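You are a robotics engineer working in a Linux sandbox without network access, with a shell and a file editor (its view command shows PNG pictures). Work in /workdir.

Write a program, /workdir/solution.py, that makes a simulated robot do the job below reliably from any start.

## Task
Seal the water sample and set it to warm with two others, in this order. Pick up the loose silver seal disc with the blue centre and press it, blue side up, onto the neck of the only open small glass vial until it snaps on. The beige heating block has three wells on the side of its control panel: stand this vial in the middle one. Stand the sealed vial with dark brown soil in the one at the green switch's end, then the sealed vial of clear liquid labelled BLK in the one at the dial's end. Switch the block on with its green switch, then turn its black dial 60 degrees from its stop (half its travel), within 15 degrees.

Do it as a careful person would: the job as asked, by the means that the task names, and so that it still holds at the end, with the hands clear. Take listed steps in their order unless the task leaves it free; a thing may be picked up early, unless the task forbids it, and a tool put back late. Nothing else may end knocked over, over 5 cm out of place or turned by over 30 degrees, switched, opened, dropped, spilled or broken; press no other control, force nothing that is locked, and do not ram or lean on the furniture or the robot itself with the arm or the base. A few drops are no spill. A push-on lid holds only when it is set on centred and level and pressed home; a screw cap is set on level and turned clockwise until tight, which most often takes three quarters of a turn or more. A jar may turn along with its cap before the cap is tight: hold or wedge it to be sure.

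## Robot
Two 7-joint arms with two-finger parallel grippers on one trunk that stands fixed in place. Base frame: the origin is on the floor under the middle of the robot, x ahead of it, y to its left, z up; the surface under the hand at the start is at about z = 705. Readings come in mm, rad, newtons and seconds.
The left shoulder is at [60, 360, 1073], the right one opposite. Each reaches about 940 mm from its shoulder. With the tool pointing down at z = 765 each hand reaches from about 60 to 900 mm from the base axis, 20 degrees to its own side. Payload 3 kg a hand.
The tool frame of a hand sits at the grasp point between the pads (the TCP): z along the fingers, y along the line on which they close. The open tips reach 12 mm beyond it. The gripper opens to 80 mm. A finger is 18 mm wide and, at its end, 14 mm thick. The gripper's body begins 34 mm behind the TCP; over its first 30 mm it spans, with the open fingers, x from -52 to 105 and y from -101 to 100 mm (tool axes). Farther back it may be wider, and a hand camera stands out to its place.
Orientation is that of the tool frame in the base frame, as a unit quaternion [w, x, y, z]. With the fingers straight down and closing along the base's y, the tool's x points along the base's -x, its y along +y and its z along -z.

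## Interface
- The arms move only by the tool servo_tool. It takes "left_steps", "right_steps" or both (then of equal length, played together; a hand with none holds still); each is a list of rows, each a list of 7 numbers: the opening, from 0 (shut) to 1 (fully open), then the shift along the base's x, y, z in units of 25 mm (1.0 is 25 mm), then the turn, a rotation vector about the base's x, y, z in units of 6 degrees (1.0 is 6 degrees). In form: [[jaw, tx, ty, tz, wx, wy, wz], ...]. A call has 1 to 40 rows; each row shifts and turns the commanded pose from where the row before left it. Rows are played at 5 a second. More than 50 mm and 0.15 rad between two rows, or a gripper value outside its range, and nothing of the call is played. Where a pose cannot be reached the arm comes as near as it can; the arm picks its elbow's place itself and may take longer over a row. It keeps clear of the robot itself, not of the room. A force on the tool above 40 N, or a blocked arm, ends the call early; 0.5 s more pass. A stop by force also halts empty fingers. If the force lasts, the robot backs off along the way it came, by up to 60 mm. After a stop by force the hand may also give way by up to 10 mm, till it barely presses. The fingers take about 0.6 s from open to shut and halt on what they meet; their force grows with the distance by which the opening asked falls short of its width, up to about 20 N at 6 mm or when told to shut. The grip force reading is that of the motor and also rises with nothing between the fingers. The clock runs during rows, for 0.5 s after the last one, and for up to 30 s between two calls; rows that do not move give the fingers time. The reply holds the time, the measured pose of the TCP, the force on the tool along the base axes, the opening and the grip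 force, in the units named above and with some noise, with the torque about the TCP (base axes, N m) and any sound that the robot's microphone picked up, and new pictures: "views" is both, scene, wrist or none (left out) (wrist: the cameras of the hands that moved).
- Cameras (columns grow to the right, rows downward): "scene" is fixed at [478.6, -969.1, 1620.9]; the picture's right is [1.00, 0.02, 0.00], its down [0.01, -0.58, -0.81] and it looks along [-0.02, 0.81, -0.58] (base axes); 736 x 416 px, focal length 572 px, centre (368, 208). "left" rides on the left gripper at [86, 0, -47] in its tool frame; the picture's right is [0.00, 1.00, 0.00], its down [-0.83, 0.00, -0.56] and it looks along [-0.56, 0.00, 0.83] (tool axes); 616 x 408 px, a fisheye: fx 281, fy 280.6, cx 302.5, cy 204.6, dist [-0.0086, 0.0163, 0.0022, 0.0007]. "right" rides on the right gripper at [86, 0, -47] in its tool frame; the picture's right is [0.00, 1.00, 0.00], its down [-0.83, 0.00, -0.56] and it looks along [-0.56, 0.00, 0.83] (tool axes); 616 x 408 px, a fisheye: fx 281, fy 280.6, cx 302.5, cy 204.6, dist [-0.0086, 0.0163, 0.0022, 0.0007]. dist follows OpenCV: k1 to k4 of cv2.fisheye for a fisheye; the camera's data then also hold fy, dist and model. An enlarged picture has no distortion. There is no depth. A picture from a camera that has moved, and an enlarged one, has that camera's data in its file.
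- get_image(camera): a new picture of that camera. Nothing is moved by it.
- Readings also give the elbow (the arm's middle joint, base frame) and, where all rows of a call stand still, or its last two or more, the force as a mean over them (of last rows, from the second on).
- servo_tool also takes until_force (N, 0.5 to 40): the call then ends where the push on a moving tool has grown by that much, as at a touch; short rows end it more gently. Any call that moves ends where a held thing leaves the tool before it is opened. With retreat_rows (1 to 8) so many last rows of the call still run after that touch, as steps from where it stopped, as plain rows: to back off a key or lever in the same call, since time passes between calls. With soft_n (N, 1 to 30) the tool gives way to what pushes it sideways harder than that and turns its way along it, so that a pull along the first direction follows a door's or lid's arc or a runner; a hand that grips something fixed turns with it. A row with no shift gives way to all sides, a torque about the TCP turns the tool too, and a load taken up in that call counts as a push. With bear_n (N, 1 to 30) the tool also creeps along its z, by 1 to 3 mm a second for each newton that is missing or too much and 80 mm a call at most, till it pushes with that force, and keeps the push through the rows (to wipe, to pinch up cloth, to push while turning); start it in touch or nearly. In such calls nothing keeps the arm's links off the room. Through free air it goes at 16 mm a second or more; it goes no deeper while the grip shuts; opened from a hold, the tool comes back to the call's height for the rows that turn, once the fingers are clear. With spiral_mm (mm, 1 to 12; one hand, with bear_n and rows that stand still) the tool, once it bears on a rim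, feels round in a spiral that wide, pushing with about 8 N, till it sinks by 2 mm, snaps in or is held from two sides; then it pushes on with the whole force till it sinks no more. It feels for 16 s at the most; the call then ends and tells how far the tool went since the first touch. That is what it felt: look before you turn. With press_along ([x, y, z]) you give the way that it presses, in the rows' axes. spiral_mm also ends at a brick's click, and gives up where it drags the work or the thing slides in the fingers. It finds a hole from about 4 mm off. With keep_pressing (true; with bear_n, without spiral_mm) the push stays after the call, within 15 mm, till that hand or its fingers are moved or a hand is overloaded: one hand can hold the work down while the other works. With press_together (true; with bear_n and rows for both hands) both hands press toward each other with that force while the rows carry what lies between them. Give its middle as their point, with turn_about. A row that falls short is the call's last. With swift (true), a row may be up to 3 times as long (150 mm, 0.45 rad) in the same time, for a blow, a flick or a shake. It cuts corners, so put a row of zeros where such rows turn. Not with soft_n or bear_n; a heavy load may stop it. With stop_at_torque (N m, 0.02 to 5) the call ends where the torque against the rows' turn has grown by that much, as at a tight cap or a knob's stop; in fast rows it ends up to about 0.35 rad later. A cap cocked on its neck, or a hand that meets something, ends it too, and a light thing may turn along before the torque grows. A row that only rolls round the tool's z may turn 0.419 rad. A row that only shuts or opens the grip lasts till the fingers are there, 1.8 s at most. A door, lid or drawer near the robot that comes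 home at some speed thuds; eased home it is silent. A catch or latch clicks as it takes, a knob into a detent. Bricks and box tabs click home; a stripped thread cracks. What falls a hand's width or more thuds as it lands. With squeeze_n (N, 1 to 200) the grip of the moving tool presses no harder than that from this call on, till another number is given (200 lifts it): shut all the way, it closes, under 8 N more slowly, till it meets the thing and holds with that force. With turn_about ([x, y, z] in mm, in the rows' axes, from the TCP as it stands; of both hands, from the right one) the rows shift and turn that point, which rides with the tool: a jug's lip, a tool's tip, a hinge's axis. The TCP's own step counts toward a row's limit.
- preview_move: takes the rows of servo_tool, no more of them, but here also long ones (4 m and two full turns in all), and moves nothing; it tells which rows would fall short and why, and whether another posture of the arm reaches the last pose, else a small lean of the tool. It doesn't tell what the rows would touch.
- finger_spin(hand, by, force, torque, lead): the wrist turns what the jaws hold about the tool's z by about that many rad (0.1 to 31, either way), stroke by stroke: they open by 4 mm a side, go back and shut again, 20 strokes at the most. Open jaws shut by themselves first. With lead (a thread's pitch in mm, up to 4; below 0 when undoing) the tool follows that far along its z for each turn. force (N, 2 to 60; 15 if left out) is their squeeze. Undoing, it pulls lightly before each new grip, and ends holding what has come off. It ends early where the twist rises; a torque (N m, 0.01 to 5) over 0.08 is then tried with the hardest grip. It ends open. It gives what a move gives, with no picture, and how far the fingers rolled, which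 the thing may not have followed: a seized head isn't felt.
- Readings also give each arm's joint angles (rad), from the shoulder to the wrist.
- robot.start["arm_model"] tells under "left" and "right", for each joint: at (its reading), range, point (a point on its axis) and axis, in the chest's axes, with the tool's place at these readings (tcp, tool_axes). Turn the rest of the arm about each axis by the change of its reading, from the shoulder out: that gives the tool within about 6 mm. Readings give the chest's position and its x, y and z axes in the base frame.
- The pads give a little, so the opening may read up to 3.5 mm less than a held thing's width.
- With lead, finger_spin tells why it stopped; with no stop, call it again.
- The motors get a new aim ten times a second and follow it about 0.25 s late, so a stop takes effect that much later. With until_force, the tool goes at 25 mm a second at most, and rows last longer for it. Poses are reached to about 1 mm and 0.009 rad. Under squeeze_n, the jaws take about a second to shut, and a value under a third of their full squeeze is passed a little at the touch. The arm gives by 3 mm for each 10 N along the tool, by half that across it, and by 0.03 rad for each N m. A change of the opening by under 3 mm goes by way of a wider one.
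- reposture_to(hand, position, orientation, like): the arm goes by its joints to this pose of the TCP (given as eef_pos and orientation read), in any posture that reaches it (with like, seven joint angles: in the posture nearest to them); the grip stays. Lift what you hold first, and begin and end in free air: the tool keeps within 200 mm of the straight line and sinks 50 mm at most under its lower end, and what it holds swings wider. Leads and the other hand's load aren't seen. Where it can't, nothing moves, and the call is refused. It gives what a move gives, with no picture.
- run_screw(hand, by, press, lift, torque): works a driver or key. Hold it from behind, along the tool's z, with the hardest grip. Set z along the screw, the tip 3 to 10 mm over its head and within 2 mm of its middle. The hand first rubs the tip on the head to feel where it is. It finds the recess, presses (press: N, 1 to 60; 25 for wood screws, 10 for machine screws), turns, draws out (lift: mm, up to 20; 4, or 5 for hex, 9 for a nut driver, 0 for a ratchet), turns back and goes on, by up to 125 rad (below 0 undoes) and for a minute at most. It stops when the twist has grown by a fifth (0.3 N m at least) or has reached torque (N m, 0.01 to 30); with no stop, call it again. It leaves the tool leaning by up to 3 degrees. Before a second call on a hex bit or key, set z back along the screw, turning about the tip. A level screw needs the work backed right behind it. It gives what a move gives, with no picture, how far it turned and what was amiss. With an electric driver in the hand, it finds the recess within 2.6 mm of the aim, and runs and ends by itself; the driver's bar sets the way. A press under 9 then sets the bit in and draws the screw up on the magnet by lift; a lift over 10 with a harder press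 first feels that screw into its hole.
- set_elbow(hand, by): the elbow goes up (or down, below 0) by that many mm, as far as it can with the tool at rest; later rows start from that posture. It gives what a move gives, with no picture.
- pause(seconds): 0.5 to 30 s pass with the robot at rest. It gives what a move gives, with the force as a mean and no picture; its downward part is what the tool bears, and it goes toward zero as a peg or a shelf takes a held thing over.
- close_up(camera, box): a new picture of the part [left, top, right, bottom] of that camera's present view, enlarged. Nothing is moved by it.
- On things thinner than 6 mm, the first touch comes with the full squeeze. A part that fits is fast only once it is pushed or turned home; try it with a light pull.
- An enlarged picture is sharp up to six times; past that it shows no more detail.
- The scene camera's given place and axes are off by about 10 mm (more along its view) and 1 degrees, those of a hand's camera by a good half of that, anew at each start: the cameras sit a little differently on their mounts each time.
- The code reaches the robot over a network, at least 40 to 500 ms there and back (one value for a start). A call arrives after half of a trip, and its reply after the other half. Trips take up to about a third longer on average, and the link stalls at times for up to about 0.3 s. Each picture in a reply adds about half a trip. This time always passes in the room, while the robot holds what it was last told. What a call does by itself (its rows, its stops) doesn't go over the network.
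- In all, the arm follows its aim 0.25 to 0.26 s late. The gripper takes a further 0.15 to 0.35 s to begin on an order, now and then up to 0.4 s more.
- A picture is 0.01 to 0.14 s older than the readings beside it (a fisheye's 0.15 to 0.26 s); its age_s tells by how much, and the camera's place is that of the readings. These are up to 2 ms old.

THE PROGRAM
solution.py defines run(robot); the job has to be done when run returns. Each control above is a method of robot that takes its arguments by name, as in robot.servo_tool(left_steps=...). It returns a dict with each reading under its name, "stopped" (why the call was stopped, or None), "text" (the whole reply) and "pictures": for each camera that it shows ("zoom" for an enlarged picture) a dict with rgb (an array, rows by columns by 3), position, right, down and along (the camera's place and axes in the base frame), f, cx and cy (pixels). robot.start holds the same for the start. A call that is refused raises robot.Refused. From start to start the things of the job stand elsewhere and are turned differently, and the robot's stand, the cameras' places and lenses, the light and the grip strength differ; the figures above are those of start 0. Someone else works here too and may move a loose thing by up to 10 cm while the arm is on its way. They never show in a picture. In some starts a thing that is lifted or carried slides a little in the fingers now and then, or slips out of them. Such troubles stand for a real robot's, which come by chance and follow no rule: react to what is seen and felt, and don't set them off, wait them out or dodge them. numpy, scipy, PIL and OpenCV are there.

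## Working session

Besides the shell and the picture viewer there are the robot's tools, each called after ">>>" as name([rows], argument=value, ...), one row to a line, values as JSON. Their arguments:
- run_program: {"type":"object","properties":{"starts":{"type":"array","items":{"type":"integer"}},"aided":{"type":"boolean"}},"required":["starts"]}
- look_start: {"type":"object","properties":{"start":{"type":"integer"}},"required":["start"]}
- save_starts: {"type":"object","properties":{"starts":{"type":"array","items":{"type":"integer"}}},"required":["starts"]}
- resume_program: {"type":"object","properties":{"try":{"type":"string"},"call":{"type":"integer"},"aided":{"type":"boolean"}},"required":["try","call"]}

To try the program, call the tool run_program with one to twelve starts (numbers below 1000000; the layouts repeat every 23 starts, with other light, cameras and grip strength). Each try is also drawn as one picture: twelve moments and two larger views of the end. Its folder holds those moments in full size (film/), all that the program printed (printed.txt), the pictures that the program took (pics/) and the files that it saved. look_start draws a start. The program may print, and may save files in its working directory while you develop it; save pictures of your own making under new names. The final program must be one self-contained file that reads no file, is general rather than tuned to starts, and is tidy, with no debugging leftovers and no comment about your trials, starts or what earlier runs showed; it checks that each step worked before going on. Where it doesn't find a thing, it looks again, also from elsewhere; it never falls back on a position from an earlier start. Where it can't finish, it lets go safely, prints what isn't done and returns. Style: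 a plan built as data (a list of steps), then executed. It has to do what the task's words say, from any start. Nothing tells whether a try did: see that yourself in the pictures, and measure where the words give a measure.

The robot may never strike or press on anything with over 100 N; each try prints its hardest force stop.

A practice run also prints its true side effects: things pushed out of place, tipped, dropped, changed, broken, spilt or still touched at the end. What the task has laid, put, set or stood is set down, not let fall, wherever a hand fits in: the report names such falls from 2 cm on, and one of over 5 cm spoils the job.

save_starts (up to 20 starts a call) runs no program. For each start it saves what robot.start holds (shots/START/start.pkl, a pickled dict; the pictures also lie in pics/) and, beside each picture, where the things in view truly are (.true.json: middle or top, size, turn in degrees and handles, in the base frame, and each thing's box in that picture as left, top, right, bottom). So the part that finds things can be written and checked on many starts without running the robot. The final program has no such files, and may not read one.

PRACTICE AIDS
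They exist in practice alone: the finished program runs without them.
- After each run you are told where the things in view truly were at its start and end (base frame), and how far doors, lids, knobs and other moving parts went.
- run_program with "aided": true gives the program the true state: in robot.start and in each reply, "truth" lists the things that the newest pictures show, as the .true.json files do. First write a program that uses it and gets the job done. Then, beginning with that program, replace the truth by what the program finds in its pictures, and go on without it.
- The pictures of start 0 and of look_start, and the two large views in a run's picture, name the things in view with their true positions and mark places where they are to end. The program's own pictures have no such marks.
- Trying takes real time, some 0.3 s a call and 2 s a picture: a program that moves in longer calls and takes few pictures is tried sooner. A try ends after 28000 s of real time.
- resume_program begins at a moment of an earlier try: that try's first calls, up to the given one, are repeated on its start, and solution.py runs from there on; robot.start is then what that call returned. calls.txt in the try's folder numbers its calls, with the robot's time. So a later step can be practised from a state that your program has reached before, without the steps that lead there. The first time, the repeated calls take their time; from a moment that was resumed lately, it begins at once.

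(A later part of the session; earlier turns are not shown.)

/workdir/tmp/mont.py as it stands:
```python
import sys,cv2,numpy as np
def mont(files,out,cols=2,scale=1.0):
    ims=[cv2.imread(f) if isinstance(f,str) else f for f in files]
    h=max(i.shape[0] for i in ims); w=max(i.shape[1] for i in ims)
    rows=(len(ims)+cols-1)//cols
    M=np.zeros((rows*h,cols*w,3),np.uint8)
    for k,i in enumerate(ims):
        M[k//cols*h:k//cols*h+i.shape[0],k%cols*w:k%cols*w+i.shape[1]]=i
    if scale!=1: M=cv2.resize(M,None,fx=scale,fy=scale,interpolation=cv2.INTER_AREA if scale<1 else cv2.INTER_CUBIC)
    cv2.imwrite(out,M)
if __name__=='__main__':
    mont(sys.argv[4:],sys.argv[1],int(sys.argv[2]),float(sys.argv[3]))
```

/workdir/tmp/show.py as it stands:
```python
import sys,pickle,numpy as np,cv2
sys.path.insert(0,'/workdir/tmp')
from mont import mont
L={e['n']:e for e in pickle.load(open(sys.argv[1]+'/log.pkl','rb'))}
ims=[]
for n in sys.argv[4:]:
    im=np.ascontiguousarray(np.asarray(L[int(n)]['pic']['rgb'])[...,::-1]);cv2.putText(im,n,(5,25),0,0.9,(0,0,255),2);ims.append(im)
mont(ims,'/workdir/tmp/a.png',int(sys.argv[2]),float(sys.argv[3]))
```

>>> resume_program(try="029_start52", call=86)

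```text
start 52: the program ran to its end; ended at 310 s after 90 calls; force stops 0; side effects: none; picture: runs/035_start52/film.png
truly, at the start (base frame, mm): uncrimped water vial middle [480.0, -120.0, 742.0], turned -90.0 degrees; middle front block well top [881.0, 60.0, 791.0], turned -90.0 degrees; uncrimped soil vial middle [480.0, 50.0, 742.0], turned -90.0 degrees; left front block well top [881.0, 102.0, 791.0], turned -90.0 degrees; blank headspace vial middle [420.0, 209.0, 743.0], turned -142.0 degrees; right front block well top [881.0, 18.0, 791.0], turned -90.0 degrees; heating block switch middle [794.0, 132.0, 747.0], turned to -7.0 degrees (shut -7.0, open 7.0); block temperature dial middle [792.0, 0.0, 752.0], turned to 0.0 degrees (shut 0.0, open 120.0); headspace vial middle [668.0, -112.0, 747.0], turned -107.0 degrees; crimper lever middle [911.0, -228.0, 1029.0], turned to -0.0 degrees (shut 0.0, open 60.0); headspace vial middle [668.0, -76.0, 747.0], turned -94.0 degrees; yellow tube cap middle [634.0, 224.0, 803.0], turned -84.0 degrees; crimped oil vial middle [632.0, -40.0, 747.0], turned -104.0 degrees; solvent beaker middle [630.0, -280.0, 741.0], turned -90.0 degrees; crimper jaw middle [860.0, -200.0, 838.0], slid to -0.0 (shut 0.0, open 27.0); crimp cap middle [480.0, 50.0, 782.0], turned -90.0 degrees
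truly, at the end (base frame, mm): uncrimped water vial middle [480.0, -120.0, 742.0], turned -90.0 degrees; middle front block well top [881.0, 60.0, 791.0], turned -90.0 degrees; uncrimped soil vial middle [480.0, 50.0, 742.0], turned -90.0 degrees; left front block well top [881.0, 102.0, 791.0], turned -90.0 degrees; blank headspace vial middle [420.0, 209.0, 743.0], turned -142.0 degrees; right front block well top [881.0, 18.0, 791.0], turned -90.0 degrees; heating block switch middle [794.0, 132.0, 747.0], turned to -7.0 degrees (shut -7.0, open 7.0); block temperature dial middle [792.0, 0.0, 752.0], turned to 0.0 degrees (shut 0.0, open 120.0); crimp cap middle [480.0, 50.0, 782.0], turned -90.0 degrees; yellow tube cap middle [634.0, 224.0, 803.0], turned -84.0 degrees; orange-capped sample tube middle [634.0, 192.0, 759.0], turned -100.0 degrees; yellow-capped sample tube middle [634.0, 224.0, 757.0], turned -84.0 degrees; empty tube middle [666.0, 192.0, 759.0], turned -96.0 degrees; green-capped sample tube middle [634.0, 256.0, 759.0], turned -71.0 degrees; empty tube middle [666.0, 224.0, 759.0], turned -76.0 degrees; blue-capped sample tube middle [634.0, 288.0, 759.0], turned -108.0 degrees
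truly, parts that move: heating block switch turns from -7 (shut) to 7 (open) degrees: -7 at the start, -7 to -7 on the way, -7 at the end; block temperature dial turns from 0 (shut) to 120 (open) degrees: 0 at the start, 0 to 0 on the way, 0 at the end; crimper lever turns from 0 (shut) to 60 (open) degrees: -0 at the start, -0 to -0 on the way, -0 at the end; crimper jaw slides from 0 (shut) to 27 (open) mm: -0 at the start, -0 to -0 on the way, -0 at the end
pick up the disc: the hand met something on its way down
pick up the disc: the hand met something on its way down
pick up the disc: the hand met something on its way down
pick up the disc: the disc is no longer where it was
pick up the disc: the disc is no longer where it was
pick up the disc: the disc is no longer where it was
pick up the disc: the disc is no longer where it was
Not done: pick up the disc; lift the disc, blue side up; set the disc on the open vial; press the disc until it snaps on
```

```bash
cd /workdir; R=runs/035_start52; grep "best_app\|come_down\|dot_pose\|half_h\|!!!" $R/trace.txt | cut -c1-140; python3 tmp/show.py $R 4 0.55 $(grep "close_up" $R/trace.txt | sed -n '2,9p' | cut -d' ' -f1)
```

```text
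    = best_approach (110, 0)
    = dot_pose ([595.69, -35.78, 709.0], [0.3, 0.4])
31 shift<feel<come_down t218 [595.  -37.  798.1] F [-0.4 -0.5  0.4] w 38.1 el 55 row 4: TOUCH
!!! pick up the disc: the hand met something on its way down
    = best_approach (80, 0)
    = dot_pose ([596.05, -36.05, 707.93], [0.6, 0.5])
42 shift<feel<come_down t236 [595.5 -35.8 798.2] F [0.  0.2 0.8] w 37.9 el 60 row 3: TOUCH
!!! pick up the disc: the hand met something on its way down
    = best_approach (140, 0)
    = dot_pose ([595.47, -35.8, 708.36], [-0.5, 0.4])
53 shift<feel<come_down t258 [595.9 -35.9 751.3] F [-0.4  0.5  0.5] w 37.9 el 51 row 14: TOUCH
!!! pick up the disc: the hand met something on its way down
    = best_approach (20, 0)
    = dot_pose None
!!! pick up the disc: the disc is no longer where it was
    = best_approach (20, 0)
    = dot_pose None
!!! pick up the disc: the disc is no longer where it was
    = best_approach (20, 0)
    = dot_pose None
!!! pick up the disc: the disc is no longer where it was
    = best_approach (20, 0)
    = dot_pose None
!!! pick up the disc: the disc is no longer where it was
!!! Not done: pick up the disc; lift the disc, blue side up; set the disc on the open vial; press the disc until it snaps on
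```

View /workdir/tmp/a.png

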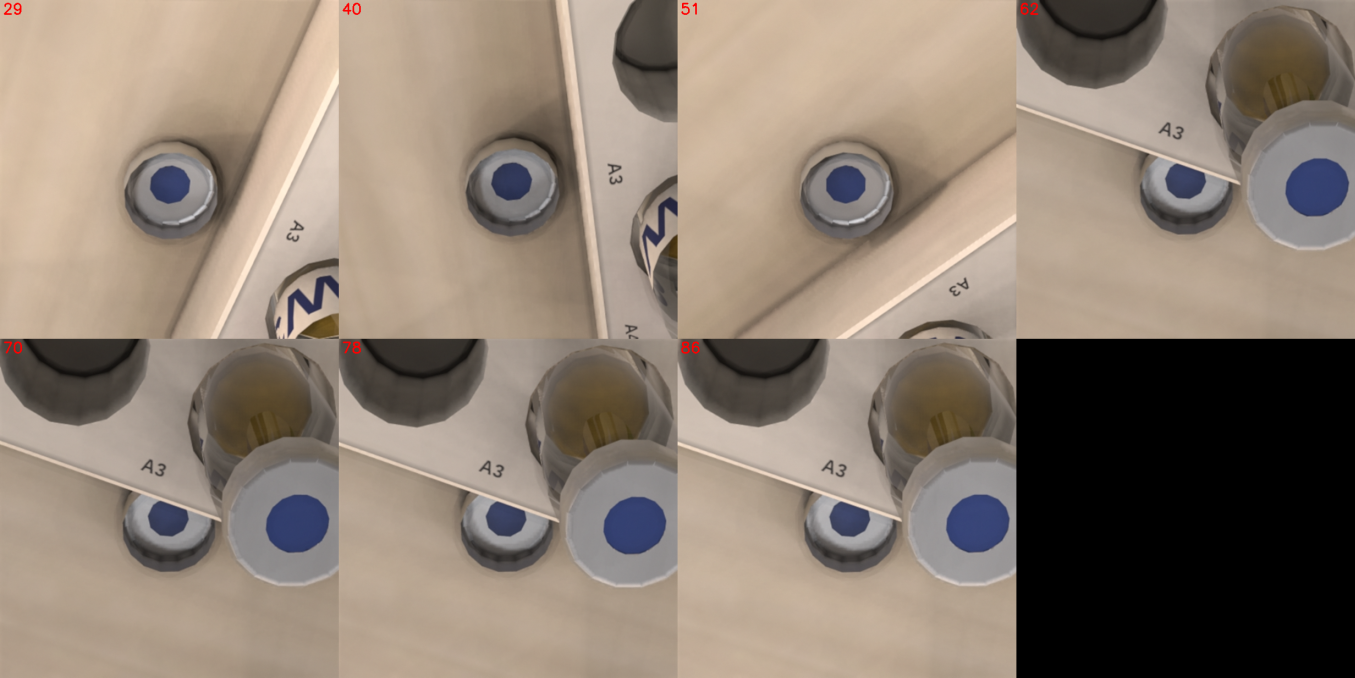

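```bash
cd /workdir; ls; wc -l src/*.py; cat build.sh xb.sh; cat src/a_vision.py
```

```text
build.sh
dev
pics
runs
shots
solution.py
src
src_v1
src_v2
src_v2b
start0
tmp
xb.sh
  553 src/a_vision.py
  228 src/b_arm.py
  614 src/c_job.py
   11 src/x1.py
   19 src/x2.py
   10 src/x3.py
   56 src/z_debug.py
 1491 total
cd /workdir; if [ "$1" = final ]; then cat src/a_vision.py src/b_arm.py src/c_job.py > solution.py; else cat src/a_vision.py src/b_arm.py src/c_job.py src/z_debug.py > solution.py; fi; python3 -c "import solution" && wc -l solution.py
cd /workdir; cat src/a_vision.py src/b_arm.py src/c_job.py src/z_debug.py src/${1:-x1}.py > solution.py; python3 -c "import solution"
"""Seal the water vial, stand three vials in the heating block, switch it on and set its dial."""
import re
from collections import namedtuple
from functools import cached_property

import cv2
import numpy as np
from scipy.ndimage import distance_transform_edt, map_coordinates
from scipy.optimize import least_squares
from scipy.spatial.transform import Rotation

UP = np.array([0.0, 0.0, 1.0])

# Sizes of the things (mm); heights count from the bench.
BENCH_GUESS, BENCH_REACH = 705.0, 360.0
DOT_RISE, DOT_RADIUS = 1.1, 4.43
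VIAL_RADIUS, RIM_RADIUS, RIM_TOP, LIP_HEIGHT = 11.5, 9.42, 75.0, 3.75
SEALED_TOP = RIM_TOP + DOT_RISE
BLOCK_TOP, WELL_DEPTH, WELL_RADIUS, WELL_PITCH = 122.0, 36.0, 13.0, 42.0

# Places on the heating block, from the mouth of the middle front well: x to the rear, y to the switch's end.
WELLS = np.array([[x, y, 0.0] for x in (0, WELL_PITCH) for y in (0, WELL_PITCH, -WELL_PITCH)])
SWITCH, DIAL, DISPLAY = np.array([[-89.0, 72, -79], [-83, -60, -80], [-73, 12, -68]])
PANEL_IN, PANEL_UP = np.array([[0.766, 0, -0.643], [0.643, 0, 0.766]])


def unit(v):
    v = np.asarray(v, float)
    return v / np.linalg.norm(v, axis=-1, keepdims=True)


def apart(a, b):
    return float(np.hypot(a[0] - b[0], a[1] - b[1]))


def turned(rotvec):
    return Rotation.from_rotvec(rotvec).as_matrix()


def level_circle(centre, radius, count=48):
    angle = np.arange(count) * 2 * np.pi / count
    return np.asarray(centre, float) + radius * np.c_[np.cos(angle), np.sin(angle), 0 * angle]


def blurred(image, width):
    return cv2.GaussianBlur(image, (0, 0), width)


class Camera:
    """The geometry of a picture. `mount` is the hand camera's shared mounting error: shift (3) and turn (3)."""

    def __init__(self, picture, mount):
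        self.picture, self.mount = picture, mount
        self.height, self.width = np.shape(picture["rgb"])[:2]
        self.fisheye = picture.get("model") == "fisheye"
        self.focal = np.array([picture["f"], picture.get("fy", picture["f"])], float)
        self.centre = np.array([picture["cx"], picture["cy"]], float)
        self.given_axes = np.array([picture["right"], picture["down"], picture["along"]], float)

    @property
    def position(self):
        return np.asarray(self.picture["position"], float) + self.mount[:3] @ self.given_axes

    @property
    def axes(self):
        return turned(self.mount[3:6]) @ self.given_axes

    def _distortion(self, angle):
        return np.polyval(np.r_[np.asarray(self.picture["dist"])[::-1], 1.0], angle ** 2)

    def project(self, points):
        p = (np.asarray(points, float) - self.position) @ self.axes.T
        if not self.fisheye:
            return p[..., :2] / np.maximum(p[..., 2:], 1e-3) * self.focal + self.centre
        r = np.maximum(np.hypot(p[..., 0], p[..., 1]), 1e-9)
        angle = np.arctan2(r, p[..., 2])
        return p[..., :2] * (angle * self._distortion(angle) / r)[..., None] * self.focal + self.centre

    def rays(self, pixels):
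        xy = (np.asarray(pixels, float) - self.centre) / self.focal
        if not self.fisheye:
            return unit(np.concatenate([xy, np.ones_like(xy[..., :1])], -1)) @ self.axes
        r = np.maximum(np.linalg.norm(xy, axis=-1, keepdims=True), 1e-9)
        angle = r
        for _ in range(8):
            angle = r / self._distortion(angle)
        return np.concatenate([xy / r * np.sin(angle), np.cos(angle)], -1) @ self.axes

    def on_plane(self, pixels, point, normal=UP):
        rays = self.rays(pixels)
        reach = (np.asarray(point, float) - self.position) @ normal / (rays @ normal)
        return self.position + rays * reach[..., None]

    def at_height(self, pixels, z):
        return self.on_plane(pixels, z * UP)

    def shows(self, points, margin=4):
        uv = self.project(points)
        inside = np.all((uv > margin) & (uv < np.array([self.width, self.height]) - margin), -1)
        if self.fisheye:
            inside &= np.linalg.norm(uv - self.centre, axis=-1) < self.width / 2 - 12 - margin
        return inside

    def shows_past_fingers(self, points):
        return self.shows(points) & (self.project(points)[..., 1] < 0.65 * self.height)


class View(Camera):
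    """A picture, its colours scaled so that the bench is white."""

    def __init__(self, picture, mount, white=None):
        super().__init__(picture, mount)
        rgb = np.asarray(picture["rgb"], np.float32)
        if white is None:
            light = rgb.sum(2)
            white = np.median(rgb[light >= np.percentile(light, 55)], axis=0)
        self.white = np.maximum(white, 1.0)
        self.rgb = (rgb / self.white).astype(np.float32)
        self.grey = self.rgb.mean(2)

    def sample(self, image, points):
        """The image's values where the given points of the room appear."""
        uv = self.project(points).astype(np.float32)
        flat = uv.reshape(-1, 2)
        flat = np.pad(flat, ((0, -len(flat) % 512), (0, 0))).reshape(-1, 512, 2)
        values = cv2.remap(image, flat, None, cv2.INTER_LINEAR, borderMode=cv2.BORDER_REPLICATE)
        return values.reshape(-1, *image.shape[2:])[:uv[..., 0].size].reshape(uv.shape[:-1] + image.shape[2:])

    @cached_property
    def bare(self):
        """1 where the picture shows smooth bench of its usual colour, else 0."""
        rgb = blurred(self.rgb, 1.2)
        grey = rgb.mean(2) + 0.02
        tint = np.maximum(np.abs(rgb[..., 2] - rgb[..., 0] + 0.02 * grey), np.abs(rgb[..., 1] - rgb[..., ::2].mean(2)))
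        busy = blurred(np.abs(np.log(grey) - blurred(np.log(grey), 2.5)), 1.2)
        return ((tint < 0.08 * grey) & (grey > 0.45) & (busy < 0.016)).astype(np.float32)


def sightings_through(views, points):
    """For each point: how many views show it, and how many of those see the bare bench through it."""
    shown, clear = np.zeros((2, *points.shape[:-1]), int)
    for view in views:
        inside = view.shows_past_fingers(points)
        shown += inside
        clear[inside] += view.sample(view.bare, points[inside]) > 0.5 if inside.any() else 0
    return shown, clear


def blue_dots(view, level=0.42):
    """Pixels and areas of the round spots, bluer than `level`, that lie on a pale ring."""
    excess = view.rgb[..., 2] - view.rgb[..., :2].mean(2)
    softness = 0.7 if view.fisheye else 2.0
    blueness = blurred(excess, softness) / (blurred(view.grey, softness) + 0.08)
    count, labels, stats, _ = cv2.connectedComponentsWithStats((blueness > level).astype(np.uint8))
    found = []
    for i in range(1, count):
        x, y, w, h, area = stats[i]
        if area < 6 or area < 0.4 * w * h or min(x, y) < 2 or x + w > view.width - 2 or y + h > view.height - 2:
            continue
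        rows, columns = np.nonzero(labels[y:y + h, x:x + w] == i)
        pixels = np.c_[columns + x, rows + y]
        values = excess[pixels[:, 1], pixels[:, 0]]
        peak = np.percentile(values, 80)
        weight = np.clip(values, 0.5 * peak, 0.85 * peak) - 0.45 * peak
        middle = weight @ pixels / weight.sum()
        spread, directions = np.linalg.eigh(np.cov(pixels.T) + np.eye(2) / 12)
        angle = np.arange(16) * np.pi / 8
        ring = middle + (np.c_[np.cos(angle), np.sin(angle)] * (3.2 * np.sqrt(spread) + 0.5)) @ directions.T
        ring = np.clip(np.rint(ring).astype(int), 0, [view.width - 1, view.height - 1])
        pale = (blueness[ring[:, 1], ring[:, 0]] < 0.85 * level) & (view.grey[ring[:, 1], ring[:, 0]] > 0.5 * level)
        if peak > 0.28 * level and spread[1] < 9 * spread[0] and pale.mean() > 0.7:
            found.append((middle, float(area)))
    return found


def meeting_point(origins, rays):
    across = np.eye(3) - rays[:, :, None] * rays[:, None, :]
    return np.linalg.solve(across.sum(0) + 1e-9 * np.eye(3), np.einsum("nij,nj->i", across, origins))


def match_dots(views, spots, heights, tolerance):
    """Group the spots of several views into dots at the given heights: a list of (place, sightings)."""
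    sightings = [(i, pixel, area) for i, found in enumerate(spots) for pixel, area in found]
    if not sightings:
        return []
    owner = np.array([s[0] for s in sightings])
    areas = np.array([s[2] for s in sightings])
    origins = np.array([views[i].position for i in owner])
    rays = np.array([views[i].rays(pixel) for i, pixel, _ in sightings])
    groups = []
    for z in heights:
        reach = (z - origins[:, 2]) / np.minimum(rays[:, 2], -1e-6)
        places = origins + rays * reach[:, None]
        size = areas / (np.pi * (DOT_RADIUS * views[0].focal[0] / reach) ** 2 * np.abs(rays[:, 2]))
        usable = (rays[:, 2] < -0.35) & (size > 0.4) & (size < 3.0)
        for seed in np.nonzero(usable)[0]:
            gap = np.where(usable, np.linalg.norm(places - places[seed], axis=1), np.inf)
            nearest = (np.argmin(np.where(owner == i, gap, np.inf)) for i in np.unique(owner[gap < tolerance]))
            members = np.array(list(nearest))
            if len(members) > 1:
                groups.append((len(members) - places[members].std(0).sum() / tolerance, members))
    dots, taken = [], np.zeros(len(sightings), bool)
    for _, members in sorted(groups, key=lambda group: -group[0]):
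        if not taken[members].any():
            taken[members] = True
            dots.append((meeting_point(origins[members], rays[members]),
                         [(views[owner[k]], sightings[k][1]) for k in members]))
    return dots


def adjust_mount(dots, mount):
    """Bundle adjustment: set `mount` so that all views agree on the dots. Gives the typical error in pixels."""
    def errors(x):
        mount[:] = x[:6]
        places = x[6:].reshape(-1, 3)
        misses = [view.project(place) - pixel for place, (_, seen) in zip(places, dots) for view, pixel in seen]
        return np.r_[np.ravel(misses), x[:3] / 40, x[3:6] / 0.07]

    x = np.r_[mount, np.ravel([place for place, _ in dots])]
    scale = np.r_[1, 1, 1, 0.003, 0.003, 0.003, np.ones(len(x) - 6)]
    for loss, width in (("soft_l1", 1.5), ("cauchy", 0.5)):
        x = least_squares(errors, x, loss=loss, f_scale=width, x_scale=scale, max_nfev=30).x
    return float(np.median(np.abs(errors(x)[:-6])))


def calibrate(views, mount):
    """Find the camera's mounting error from the blue dots. Gives the typical error in pixels."""
    spots = [blue_dots(view) for view in views]
    heights = BENCH_GUESS + np.r_[DOT_RISE, SEALED_TOP + 2, -15, 15, SEALED_TOP - 15, SEALED_TOP + 15]
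    error = np.inf
    for tolerance, least_views in ((22.0, 3), (7.0, 2)):
        dots = [dot for dot in match_dots(views, spots, heights, tolerance) if len(dot[1]) >= least_views]
        if len(dots) < 3:
            return np.inf
        error = adjust_mount(dots, mount)
        heights = np.arange(BENCH_GUESS - 24, BENCH_GUESS + 106, 4.0)
    return error


def dot_pose(view, expected, reach, normal=UP):
    """Centre and normal of a blue dot within `reach` of `expected`, in an enlarged picture. Shade dulls it."""
    distance = np.linalg.norm(expected - view.position)
    full = np.pi * (DOT_RADIUS * view.focal[0] / distance) ** 2
    spots = [pixel for level in (0.42, 0.28, 0.19, 0.13) for pixel, area in blue_dots(view, level)
             if 0.15 * full < area < 4 * full]
    spots.sort(key=lambda pixel: np.linalg.norm(pixel - view.project(expected)))
    fits = filter(None, (fit_dot(view, pixel, distance, normal) for pixel in spots))
    return next((fit for fit in fits if np.linalg.norm(fit[0] - expected) < reach), None)


def fit_dot(view, pixel, distance, normal):
    """Centre and normal of a dot from its outline. None if that is not the outline of a dot."""
    dark_blue = blurred(view.rgb[..., 2] - 1.4 * view.rgb[..., :2].mean(2), 1.2)
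    angle = np.arange(96) * 2 * np.pi / 96
    spokes = np.c_[np.cos(angle), np.sin(angle)]
    radii = np.arange(0, 2.2 * DOT_RADIUS * view.focal[0] / distance + 6, 0.5)
    profile = cv2.remap(dark_blue, (pixel + spokes[:, None] * radii[:, None]).astype(np.float32), None, cv2.INTER_LINEAR)
    inner = np.median(profile[:, :len(radii) // 8])
    first = np.maximum(np.argmax(profile < (inner + np.percentile(profile, 15)) / 2, axis=1), 1)
    spoke = np.arange(len(spokes))
    half = (inner + np.median(profile[spoke, np.minimum(first + 12, len(radii) - 1)])) / 2
    first = np.maximum(np.argmax(profile < half, axis=1), 1)
    before, after = profile[spoke, first - 1], profile[spoke, first]
    edge = radii[first - 1] + 0.5 * (before - half) / np.maximum(before - after, 1e-6)
    rays = view.rays(pixel + spokes * edge[:, None])
    sideways = np.linalg.svd(np.asarray(normal, float)[None])[2][1:]

    def errors(x):
        n = unit(normal + x[3:] @ sideways)
        sight = x[:3] - view.position
        spans = np.linalg.norm(rays * (sight @ n / (rays @ n))[:, None] - sight, axis=1)
        return np.r_[spans - DOT_RADIUS, 0.1 * x[3:]]

    guess = view.position + view.rays(pixel) * distance
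    fit = least_squares(errors, np.r_[guess, 0, 0], loss="soft_l1", f_scale=0.1, x_scale=[1, 1, 1, 0.1, 0.1])
    if np.percentile(np.abs(fit.fun), 85) > 0.15:
        return None
    return fit.x[:3], unit(normal + fit.x[3:] @ sideways)


def half_hidden(view, dot):
    """Whether only the far side of a dot shows in a slanted picture, as behind the skirt of an upturned disc."""
    toward = unit((view.position - dot) * (1, 1, 0))
    blueness = blurred(view.rgb[..., 2] - view.rgb[..., :2].mean(2), 2.0) / (blurred(view.grey, 2.0) + 0.08)
    blue = view.sample(blueness, dot + np.outer(np.arange(-8, 8, 0.1), toward))
    length = 0.1 * np.sum(blue > blue.max() / 2)
    return blue.max() > 0.13 and 0.4 * DOT_RADIUS < length < 1.6 * DOT_RADIUS and dot_pose(view, dot, 16) is None


def level_grid(centre, half_size, step):
    along = np.arange(-half_size, half_size + step / 2, step)
    x, y = np.meshgrid(along, along, indexing="ij")
    return np.asarray(centre, float) + np.stack([x, y, 0 * x], -1)


def trace_circles(view, centres, radius, span, response):
    """Rays through the points near level circles where `response` of the radial profile peaks."""
    spokes = level_circle(np.zeros(3), 1.0, len(centres))
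    offsets = np.arange(-span - 0.8, span + 0.8, 0.05)
    points = centres[:, None] + spokes[:, None] * (radius + offsets)[:, None]
    strength = response(view.sample(np.log(view.grey + 0.03), points))[:, 16:-16]
    best = points[np.arange(len(spokes)), 16 + np.argmax(strength, axis=1)]
    clear = (strength.max(1) > 0.012) & view.shows(best)
    return unit(best - view.position), clear


def across(profiles, width):
    return cv2.GaussianBlur(profiles, (0, 1), width / 0.05)


def dark_line(profiles):
    return across(profiles, 0.6) - across(profiles, 0.12)


def dark_inside(profiles):
    smooth = across(profiles, 0.12)
    return np.roll(smooth, -6, 1) - np.roll(smooth, 6, 1)


def radial_errors(origin, rays, centres, radius):
    points = origin + rays * ((centres[:, 2] - origin[2]) / rays[:, 2])[:, None]
    return np.linalg.norm(points - centres, axis=1) - radius


def lip_drops(view, rim):
    """The outline of a vial's lip is its top edge on the far side and its lower edge on the near side."""
    near = level_circle(np.zeros(3), 1.0, 64) @ (view.position - rim) > 0
    return np.outer(near, -LIP_HEIGHT * UP)


def find_rim(view, guess, reach):
    """The top of an open vial within `reach` of `guess`, at that height, in a slanted enlarged picture."""
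    step = 0.2
    grid = level_grid(guess, reach + RIM_RADIUS + 5, step)
    flat = view.sample(blurred(np.log(view.grey + 0.03), 0.8), grid)
    line = blurred(np.clip(blurred(flat, 0.7 / step) - flat, -0.02, 0.04) * view.shows(grid), 0.25 / step)
    outline = level_circle(guess, RIM_RADIUS, 64) + lip_drops(view, guess)
    outline = np.rint((view.at_height(view.project(outline), guess[2]) - guess)[:, :2] / step).astype(int)
    edge = np.abs(outline).max()
    size = len(grid) - 2 * edge
    score = np.mean([line[edge + i:edge + i + size, edge + j:edge + j + size] for i, j in outline], axis=0)
    i, j = np.unravel_index(np.argmax(score), score.shape)
    return refine_rim([view], grid[edge + i, edge + j], 0.3)


def refine_rim(views, rim, height_doubt, share=0.62):
    """Fit the lip's outline in all the views. None if less than `share` of it is there."""
    height = rim[2]
    for span in (1.6, 0.7):
        traces = []
        for view in views:
            drops = lip_drops(view, rim)
            rays, clear = trace_circles(view, rim + drops, RIM_RADIUS, span, dark_line)
            traces.append((view.position, rays[clear], drops[clear]))

        def errors(x):
            misses = [radial_errors(origin, rays, x + drops, RIM_RADIUS) for origin, rays, drops in traces]
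            return np.r_[np.concatenate(misses), 0.1 * (x[2] - height) / height_doubt]

        fit = least_squares(errors, rim, loss="cauchy", f_scale=0.2)
        rim = fit.x
    return rim if np.sum(np.abs(fit.fun) < 0.25) > share * 64 * len(views) else None


class Scene:
    """What a set of wide pictures tells about the bench."""

    def __init__(self, views, bench):
        self.views, self.bench = views, bench
        heights = bench + np.arange(-20, 110, 4.0)
        self.dots = []
        for level, top in ((0.42, np.inf), (0.25, bench + 6)):
            dots = match_dots(views, [blue_dots(view, level) for view in views], heights, 6.0)
            self.dots += [dot for dot, _ in dots if dot[2] < top and all(apart(dot, other) > 15 for other in self.dots)]

    def brownness(self, place):
        """How much redder than blue the lower half of a standing vial is: above 0 for soil, below for water."""
        column = np.array([place[0], place[1], self.bench]) + np.outer(np.arange(2.0, 44, 3), UP)
        values = []
        for view in self.views:
            sight = unit(column[0] - view.position)
            if view.shows_past_fingers(column).all() and sight[2] > -0.975:
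                patch = column[:, None] + np.outer(np.arange(-6, 7, 3), unit(np.cross(sight, UP)))
                red, _, blue = view.sample(blurred(view.rgb, 0.8), patch).T
                values.append(np.percentile((red - blue) / (red + blue + 0.05), [40, 88]).sum())
        return float(np.median(values)) if values else None

    def open_vials(self, centre, half_size):
        """Likely places of an open vial of water, best first: a bluish, busy column without a dot."""
        grid = level_grid([centre[0], centre[1], self.bench], half_size, 3.0)
        column = grid[:, :, None] + np.outer([6.0, 16, 26, 36, 48], UP)
        total, count = np.zeros(grid.shape[:2]), np.zeros(grid.shape[:2])
        for view in self.views:
            grey = blurred(view.grey, 1.0) + 0.06
            tint = np.clip(blurred(view.rgb[..., 2] - view.rgb[..., 0], 1.0) / grey, -0.1, 0.12)
            busy = np.minimum(np.abs(np.log(grey) - blurred(np.log(grey), 3.0)), 0.06)
            cue = blurred(tint + 2 * busy, 2.0)
            inside = view.sample(cue, column)
            sight = unit(grid - view.position)
            side = 27 * unit(np.cross(sight, UP) + 1e-9)[:, :, None]
            beside = np.maximum(view.sample(cue, column + side).mean(2), view.sample(cue, column - side).mean(2))
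            seen = view.shows_past_fingers(column).all(2) & (sight[..., 2] < -0.55)
            total += seen * ((inside.mean(2) + inside.min(2)) / 2 - beside)
            count += seen
        score = blurred((total / (count + 1)).astype(np.float32), 0.8)
        peaks = (score == cv2.dilate(score, np.ones((13, 13)))) & (score > 0.03)
        places = grid[peaks][np.argsort(-score[peaks])]
        return [place for place in places if all(apart(place, dot) > 20 for dot in self.dots)]

    def fallen_vials(self, earlier, centre):
        """Middles and both directions of the patches, shaped like a lying vial, that were bare in an earlier scene."""
        grid = level_grid([centre[0], centre[1], self.bench + VIAL_RADIUS], BENCH_REACH, 2.0)
        (shown, clear), (shown_then, clear_then) = (sightings_through(scene.views, grid) for scene in (self, earlier))
        fresh = (clear_then / np.maximum(shown_then, 1) - clear / np.maximum(shown, 1) > 0.45) & (shown > 0)
        count, labels = cv2.connectedComponents((blurred(fresh.astype(np.float32), 2.0) > 0.4).astype(np.uint8))
        found = []
        for points in (grid[labels == i] for i in range(1, count)):
            if len(points) > 150:
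                spread, directions = np.linalg.eigh(np.cov(points.T))
                width, length = np.sqrt(12 * spread[1:])
                if width < 45 and 50 < length < 115:
                    found.append((abs(length - 80) + abs(width - 27), points.mean(0), directions[:, 2]))
        return [(middle, sign * along) for _, middle, along in sorted(found, key=lambda f: f[0]) for sign in (1, -1)]


class Space:
    """The room over the bench. What no picture so far has shown the bench through counts as filled."""
    STEPS = np.array([5.0, 5.0, 10.0])

    def __init__(self, centre, views):
        self.heights = self.STEPS[2] * np.arange(1, 13)
        self.points = level_grid(centre, BENCH_REACH, self.STEPS[0])[:, :, None] + np.outer(self.heights, UP)
        self.shown, self.free = np.zeros((2, *self.points.shape[:3]), bool)
        self.add(views)

    def add(self, views):
        shown, clear = sightings_through(views, self.points[~self.free])
        self.shown[~self.free] |= shown > 0
        self.free[~self.free] = clear > 0

    def near(self, place, radius):
        return np.linalg.norm(self.points[:, :, 0, :2] - place[:2], axis=-1) < radius

    def hemmed_in(self, place):
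        """The share of the ring round a place that is not known to be free, as in a rack."""
        ring = ~self.free[self.near(place, 28) & ~self.near(place, 21), :4]
        return float(ring.any(1).mean()) if len(ring) else 1.0

    def gaps(self, vials, spared):
        """A function that tells how far points are from the vials and from all else but what is at `spared`."""
        filled = self.shown & ~self.free
        filled[..., 2:] = np.minimum.accumulate(filled[..., 2:], axis=2)
        bare = self.free[..., 0]
        before_the_edge = ~np.maximum.accumulate(bare, axis=0) & bare.any(0)
        filled[before_the_edge | self.near(spared, 22)] = False
        for vial in vials:
            filled[self.near(vial, VIAL_RADIUS + 2)] |= self.heights < SEALED_TOP + 5
        gaps = distance_transform_edt(np.pad(~filled, ((0, 0), (0, 0), (0, 4)), constant_values=True), self.STEPS)
        return lambda points: map_coordinates(gaps, ((points - self.points[0, 0, 0]) / self.STEPS).T, order=1, mode="nearest")

    def free_place(self, vials, preferred):
        """A place on the bench with much room round it."""
        bare = self.free[..., :4].all(2) & ~np.any([self.near(vial, VIAL_RADIUS) for vial in vials], axis=0)
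        room = np.minimum(distance_transform_edt(np.pad(bare, 1), self.STEPS[:2])[1:-1, 1:-1], 115)
        merit = room - 0.15 * np.linalg.norm(self.points[:, :, 0, :2] - preferred[:2], axis=-1)
        return self.points[:, :, 0][np.unravel_index(np.argmax(merit), merit.shape)]


def rotation_z(angle):
    return turned(angle * UP)


def find_wells(view, bench):
    """The middle front well's mouth and the block's heading, from the pattern of six dark wells."""
    step = 1.5
    grid = level_grid([*view.at_height(view.centre, bench + BLOCK_TOP)[:2], bench + BLOCK_TOP], 300, step)
    flat = view.sample(np.log(view.grey + 0.05), grid)
    patch = level_grid(np.zeros(3), 72, step)
    middle = WELLS.mean(0)
    best = (0.0, None, 0.0)
    for heading in np.radians(np.arange(-60, 61, 3)):
        local = patch @ rotation_z(heading) + middle
        gap = np.linalg.norm(local[:, :, None] - WELLS, axis=-1).min(2)
        plate = ((np.abs(local[..., 0] - middle[0]) < 41) & (np.abs(local[..., 1]) < 62)).astype(np.float32)
        pattern = (gap > WELL_RADIUS - 1).astype(np.float32)
        score = cv2.matchTemplate(flat, pattern, cv2.TM_CCOEFF_NORMED, mask=plate)
        score = np.where(np.isfinite(score) & (score <= 1), score, 0)
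        i, j = np.unravel_index(np.argmax(score), score.shape)
        if score[i, j] > best[0]:
            half = len(patch) // 2
            best = (score[i, j], grid[i + half, j + half] - rotation_z(heading) @ middle, heading)
    return best[1:] if best[0] > 0.5 else None


def refine_wells(views, mouth, heading, wells=WELLS, spans=(3.0, 1.5, 0.7), shift_only=False):
    """Fit the wells' edges in enlarged pictures. None if too little of them is there."""
    x = start = np.r_[mouth, heading]
    firmness = np.array([0, 0, 5.0, 1000]) if shift_only else np.array([0, 0, 0.05, 0])
    for span in spans:
        traces = []
        for view in views:
            for well in wells:
                centres = np.tile(x[:3] + rotation_z(x[3]) @ well, (40, 1))
                rays, clear = trace_circles(view, centres, WELL_RADIUS, span, dark_inside)
                traces.append((view.position, rays[clear], well))

        def errors(y):
            misses = [radial_errors(origin, rays, (y[:3] + rotation_z(y[3]) @ well)[None], WELL_RADIUS)
                      for origin, rays, well in traces]
            return np.r_[np.concatenate(misses), firmness * (y - start)]

        fit = least_squares(errors, x, loss="cauchy", f_scale=span / 4, x_scale=[1, 1, 1, 0.02])
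        x = fit.x
    return (x[:3], x[3]) if np.sum(np.abs(fit.fun) < 0.3) > 0.4 * 40 * len(traces) else None


def panel_patch(view, centre, heading, half_size, step=0.25):
    """Colours round a point in the panel's slope, with their offsets to the right and up the panel."""
    right, up = level_grid(np.zeros(3), half_size, step)[..., :2].transpose(2, 0, 1)
    turn = rotation_z(heading)
    points = centre + right[..., None] * (turn @ [0, -1, 0]) + up[..., None] * (turn @ PANEL_UP)
    return view.sample(view.rgb, points), right, up, points


def green_spot(view, centre, heading):
    colours, _, _, points = panel_patch(view, centre, heading, 22, 0.5)
    green = colours[..., 1] > 1.35 * np.maximum(colours[..., 0], colours[..., 2]) + 0.04
    return points[green].mean(0) if 60 < green.sum() * 0.25 < 500 else None


def display_lit(view, centre, heading):
    colours = panel_patch(view, centre, heading, 24, 0.5)[0]
    red = (colours[..., 0] > 0.5) & (colours[..., 0] > 1.8 * colours[..., 1:].max(2))
    return red.sum() * 0.25 > 12


def pointer_angle(view, dial, heading):
    """The angle of the white bar on the black dial, clockwise from straight up (rad)."""
    face = dial - 21 * rotation_z(heading) @ PANEL_IN
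    colours, right, up, _ = panel_patch(view, face, heading, 20)
    white = colours.min(2)
    bars = []
    for level in np.geomspace(0.15, 1.5, 14):
        count, labels, stats, _ = cv2.connectedComponentsWithStats((white > level).astype(np.uint8))
        for i in np.nonzero((stats[:, cv2.CC_STAT_AREA] > 60) & (stats[:, cv2.CC_STAT_AREA] < 500))[0]:
            points = np.c_[right[labels == i], up[labels == i]]
            spread, directions = np.linalg.eigh(np.cov(points.T))
            outward, sideways = points.mean(0) @ directions[:, ::-1]
            near, far = (cv2.dilate((labels == i).astype(np.uint8), np.ones((size, size))) for size in (5, 9))
            contrast = white[labels == i].mean() / np.percentile(white[far > near], 75)
            if spread[1] > 5 * spread[0] and 2 < abs(outward) < 11 and abs(sideways) < 5 and contrast > 2:
                bars.append((contrast, np.arctan2(*(directions[:, 1] * np.sign(outward)))))
    return float(max(bars)[1]) if bars else None
```

```bash
cd /workdir; cat src/b_arm.py
```

```text
FULL_OPENING = 80.0


class Setback(Exception):
    """A step did not go as it should. It is tried again, or the plan is taken up again at the step `redo`."""

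    def __init__(self, message, redo=None):
        super().__init__(message)
        self.redo = redo


def attitude(yaw, tilt):
    """Tool axes with the fingers leaning `tilt` degrees from straight down toward `yaw`, the camera on that side."""
    return Rotation.from_euler("ZY", [yaw, -tilt], degrees=True).as_matrix() @ np.diag([1.0, -1.0, -1.0])


def rotvec(matrix):
    return Rotation.from_matrix(matrix).as_rotvec()


def route(start, stops, pace=32.0):
    """Poses (place, axes) from `start` through `stops`, all given as (x, y, z, yaw, tilt), eased at each stop."""
    poses = []
    for a, b in zip([start, *stops], stops):
        a, b = np.asarray(a, float), np.asarray(b, float)
        count = int(1.25 * max(np.linalg.norm((b - a)[:3]) / pace, np.linalg.norm((b - a)[3:]) / 6.0)) + 1
        part = np.arange(1, count + 1) / count
        for p in a + np.outer(0.5 * part + 0.5 * part ** 2 * (3 - 2 * part), b - a):
            poses.append((p[:3], attitude(*p[3:])))
    return poses


class Linkage:
    """The arm's kinematics, to foresee its posture along a route."""

    def __init__(self, start, hand):
        model = start["arm_model"][hand]
        chest, origin = np.array(start["chest axes"], float), np.array(start["chest position"], float)
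        self.at, self.range = np.array(model["at"]), np.array(model["range"])
        self.points, self.axes = np.array(model["point"]) @ chest + origin, unit(model["axis"]) @ chest
        self.tcp, self.tool = np.array(model["tcp"]) @ chest + origin, (np.array(model["tool_axes"]) @ chest).T

    def forward(self, joints):
        turn, shift, points, axes = np.eye(3), np.zeros(3), [], []
        for point, axis, step in zip(self.points, self.axes, turned(self.axes * (joints - self.at)[:, None])):
            points.append(turn @ point + shift)
            axes.append(turn @ axis)
            turn, shift = turn @ step, shift + turn @ (point - step @ point)
        return turn @ self.tcp + shift, turn @ self.tool, np.array(points), np.array(axes)

    def step_toward(self, joints, place, tool):
        """Joints nearer to a pose, and the way in which they can move without moving the tool."""
        tcp, now, points, axes = self.forward(joints)
        jacobian = np.r_[np.cross(axes, tcp - points).T / 300, axes.T]
        left, gains, right = np.linalg.svd(jacobian)
        error = np.r_[(place - tcp) / 300, rotvec(tool @ now.T)]
        return joints + (error @ left * gains / (gains ** 2 + 1e-4)) @ right[:6], right[6]

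    def strain(self, joints, poses):
        """How near the arm comes along the poses to a limit, a jerk or the room at its left: under 1 is at ease."""
        worst = 0.0
        for place, tool in poses:
            before = joints
            for _ in range(2):
                joints = self.step_toward(joints, place, tool)[0]
            tcp, _, points, axes = self.forward(joints)
            shoulder, elbow, wrist = points[[0, 3, 5]]
            side = max(elbow[1] + 60 * abs(axes[3, 1]), wrist[1] + 60 * abs(axes[5, 1]))
            room = np.minimum(joints - self.range[:, 0], self.range[:, 1] - joints).min()
            worst = max(worst, 1 + (side - abs(shoulder[1]) + 10) / 60, 1 + (shoulder[2] - elbow[2]) / 150,
                        1 + (0.15 - room) / 0.15, 1 + (abs(joints[4]) - 1.8) / 0.4,
                        np.abs(joints - before).max() / 0.5, np.linalg.norm(place - tcp) / 5)
        return worst

    def swivel(self, joints, sense):
        """Postures, ever farther from this one, with the elbow swung one way and the tool where it is."""
        place, tool = self.forward(joints)[:2]
        postures, heading = [], None
        for count in range(1, 21):
            joints, free = self.step_toward(joints, place, tool)
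            heading = sense * free if heading is None else free * np.sign(free @ heading)
            joints = self.step_toward(joints + 0.12 * heading, place, tool)[0]
            if np.minimum(joints - self.range[:, 0], self.range[:, 1] - joints).min() < 0.05:
                break
            if count % 2 == 0:
                postures.append(joints)
        return postures

    def best_swivel(self, joints, poses):
        """The least strain along the poses, and the postures through which to swing the elbow first to get it."""
        best = (self.strain(joints, poses), [])
        if best[0] > 1:
            ways = [self.swivel(joints, sense) for sense in (1, -1)]
            choices = [(self.strain(way[i], poses), way[:i + 1]) for way in ways for i in range(len(way))]
            best = min([best, *choices], key=lambda choice: max(choice[0], 0.4) + 0.03 * len(choice[1]))
        return best


class Arm:
    """One arm, moved by poses in the base frame."""

    def __init__(self, robot, hand):
        self.robot, self.hand, self.reply = robot, hand, robot.start
        self.opening = min(self.width, FULL_OPENING)
        self.linkage = Linkage(robot.start, hand)
        self.sounds = []

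    @property
    def position(self):
        return np.array(self.reply[self.hand + "_eef_pos"], float)

    @property
    def axes(self):
        return Rotation.from_quat(np.roll(self.reply[self.hand + "_orientation"], -1)).as_matrix()

    @property
    def pose(self):
        """(x, y, z, yaw, tilt)"""
        axes = self.axes
        yaw = (np.degrees(np.arctan2(axes[0, 1], -axes[1, 1])) + 90) % 360 - 90
        return np.r_[self.position, yaw, np.degrees(np.arctan2(axes[2, 0], -axes[2, 2]))]

    @property
    def width(self):
        return float(self.reply[self.hand + "_gripper_width"])

    @property
    def force(self):
        return np.array(self.reply[self.hand + "_ft_force"], float)

    @property
    def joints(self):
        return np.array(self.reply[self.hand + "_joint angles"], float)

    def take_in(self, reply):
        self.reply = reply
        self.sounds += re.findall(r"\w+", " ".join(re.findall(r"^heard:(.*)", reply["text"], re.M)))

    def play(self, steps, rest=0, **options):
        """Play steps of (shift, turn) and then `rest` still rows. Gives why it stopped early, or None."""
        rows = []
        for shift, turn in list(steps) + [(np.zeros(3), np.zeros(3))] * rest:
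            parts = int(max(np.linalg.norm(shift) / 48, np.linalg.norm(turn) / 0.14)) + 1
            row = np.r_[self.opening / FULL_OPENING, shift / parts / 25, np.degrees(turn) / parts / 6]
            rows += [row.tolist()] * parts
        for first in range(0, len(rows), 40):
            self.take_in(self.robot.servo_tool(**{self.hand + "_steps": rows[first:first + 40]}, **options))
            if self.reply["stopped"]:
                return self.reply["stopped"]
        return None

    def travel(self, *stops, pace=32.0):
        """Go through free air by way of the stops (x, y, z, yaw, tilt)."""
        poses = [(self.position, self.axes)] + route(self.pose, stops, pace)
        steps = [(b[0] - a[0], rotvec(b[1] @ a[1].T)) for a, b in zip(poses, poses[1:])]
        stopped = self.play(steps, rest=1)
        if stopped or np.linalg.norm(self.position - poses[-1][0]) > 15:
            raise Setback(f"a move fell short ({stopped})")

    def shift(self, shift=(0, 0, 0), turn=(0, 0, 0), pace=12.0, **options):
        shift, turn = np.asarray(shift, float), np.asarray(turn, float)
        count = int(max(np.linalg.norm(shift) / pace, np.linalg.norm(turn) / 0.07)) + 1
        return self.play([(shift / count, turn / count)] * count, **options)

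    def feel(self, shift, force=3.0, pace=4.0, **options):
        """Move until something is touched. Tells whether it was."""
        stopped = self.shift(shift, pace=pace, until_force=force, **options)
        if stopped and "force" not in stopped:
            raise Setback(f"a move was stopped ({stopped})")
        return bool(stopped)

    def settle(self, goal, point=(0, 0, 0), tolerance=0.4):
        """Bring a point of the tool to `goal` by small corrections."""
        for _ in range(7):
            error = goal - self.position - self.axes @ point
            if np.hypot(*error[:2]) < tolerance and abs(error[2]) < 1.2:
                break
            stopped = self.shift(error * (1.0 if np.linalg.norm(error) > 2.5 else 0.6))
            if stopped:
                raise Setback(f"a small move was stopped ({stopped})")

    def grip(self, opening, **options):
        self.opening = float(opening)
        self.play([], rest=4, **options)

    def foresee(self, *stops):
        return self.linkage.best_swivel(self.joints, route(self.pose, stops, 60.0))

    def reposture(self, place, axes, joints):
        orientation = np.roll(Rotation.from_matrix(axes).as_quat(), 1)
        self.take_in(self.robot.reposture_to(hand=self.hand, position=[float(v) for v in place],
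                                             orientation=orientation.tolist(), like=[float(v) for v in joints]))

    def prepare(self, *stops):
        """Swing the elbow, if need be, to where the arm can pass through the stops at ease."""
        place, axes = self.position, self.axes
        for joints in self.foresee(*stops)[1][::-2][::-1]:
            self.reposture(place, axes, joints)


class Eye:
    """The camera of an arm."""

    def __init__(self, arm):
        self.arm, self.mount = arm, np.zeros(6)
        self.first = arm.robot.start["pictures"][arm.hand]
        self.place = (self.first["position"] - arm.position) @ arm.axes
        self.axes = {name: np.asarray(self.first[name]) @ arm.axes for name in ("right", "down", "along")}
        self.white = View(self.first, self.mount).white

    def look(self):
        pictures = self.arm.robot.get_image(camera=self.arm.hand)["pictures"]
        return View(pictures[self.arm.hand], self.mount)

    def zoom(self, point, radius):
        """An enlarged picture of what lies within `radius` mm of a point."""
        tool = self.arm.axes
        axes = {name: tool @ axis for name, axis in self.axes.items()}
        camera = Camera(dict(self.first, position=self.arm.position + tool @ self.place, **axes), self.mount)
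        half = np.clip(radius * camera.focal[0] / np.linalg.norm(point - camera.position), 45, camera.height / 2 - 1)
        middle = np.clip(camera.project(point), half, np.array([camera.width, camera.height]) - half)
        box = [int(edge) for edge in (*(middle - half), *(middle + half))]
        return View(self.arm.robot.close_up(camera=self.arm.hand, box=box)["pictures"]["zoom"], self.mount, self.white)

    def dot(self, expected, radius=16, normal=UP):
        return dot_pose(self.zoom(expected, radius), expected, radius, normal)
```

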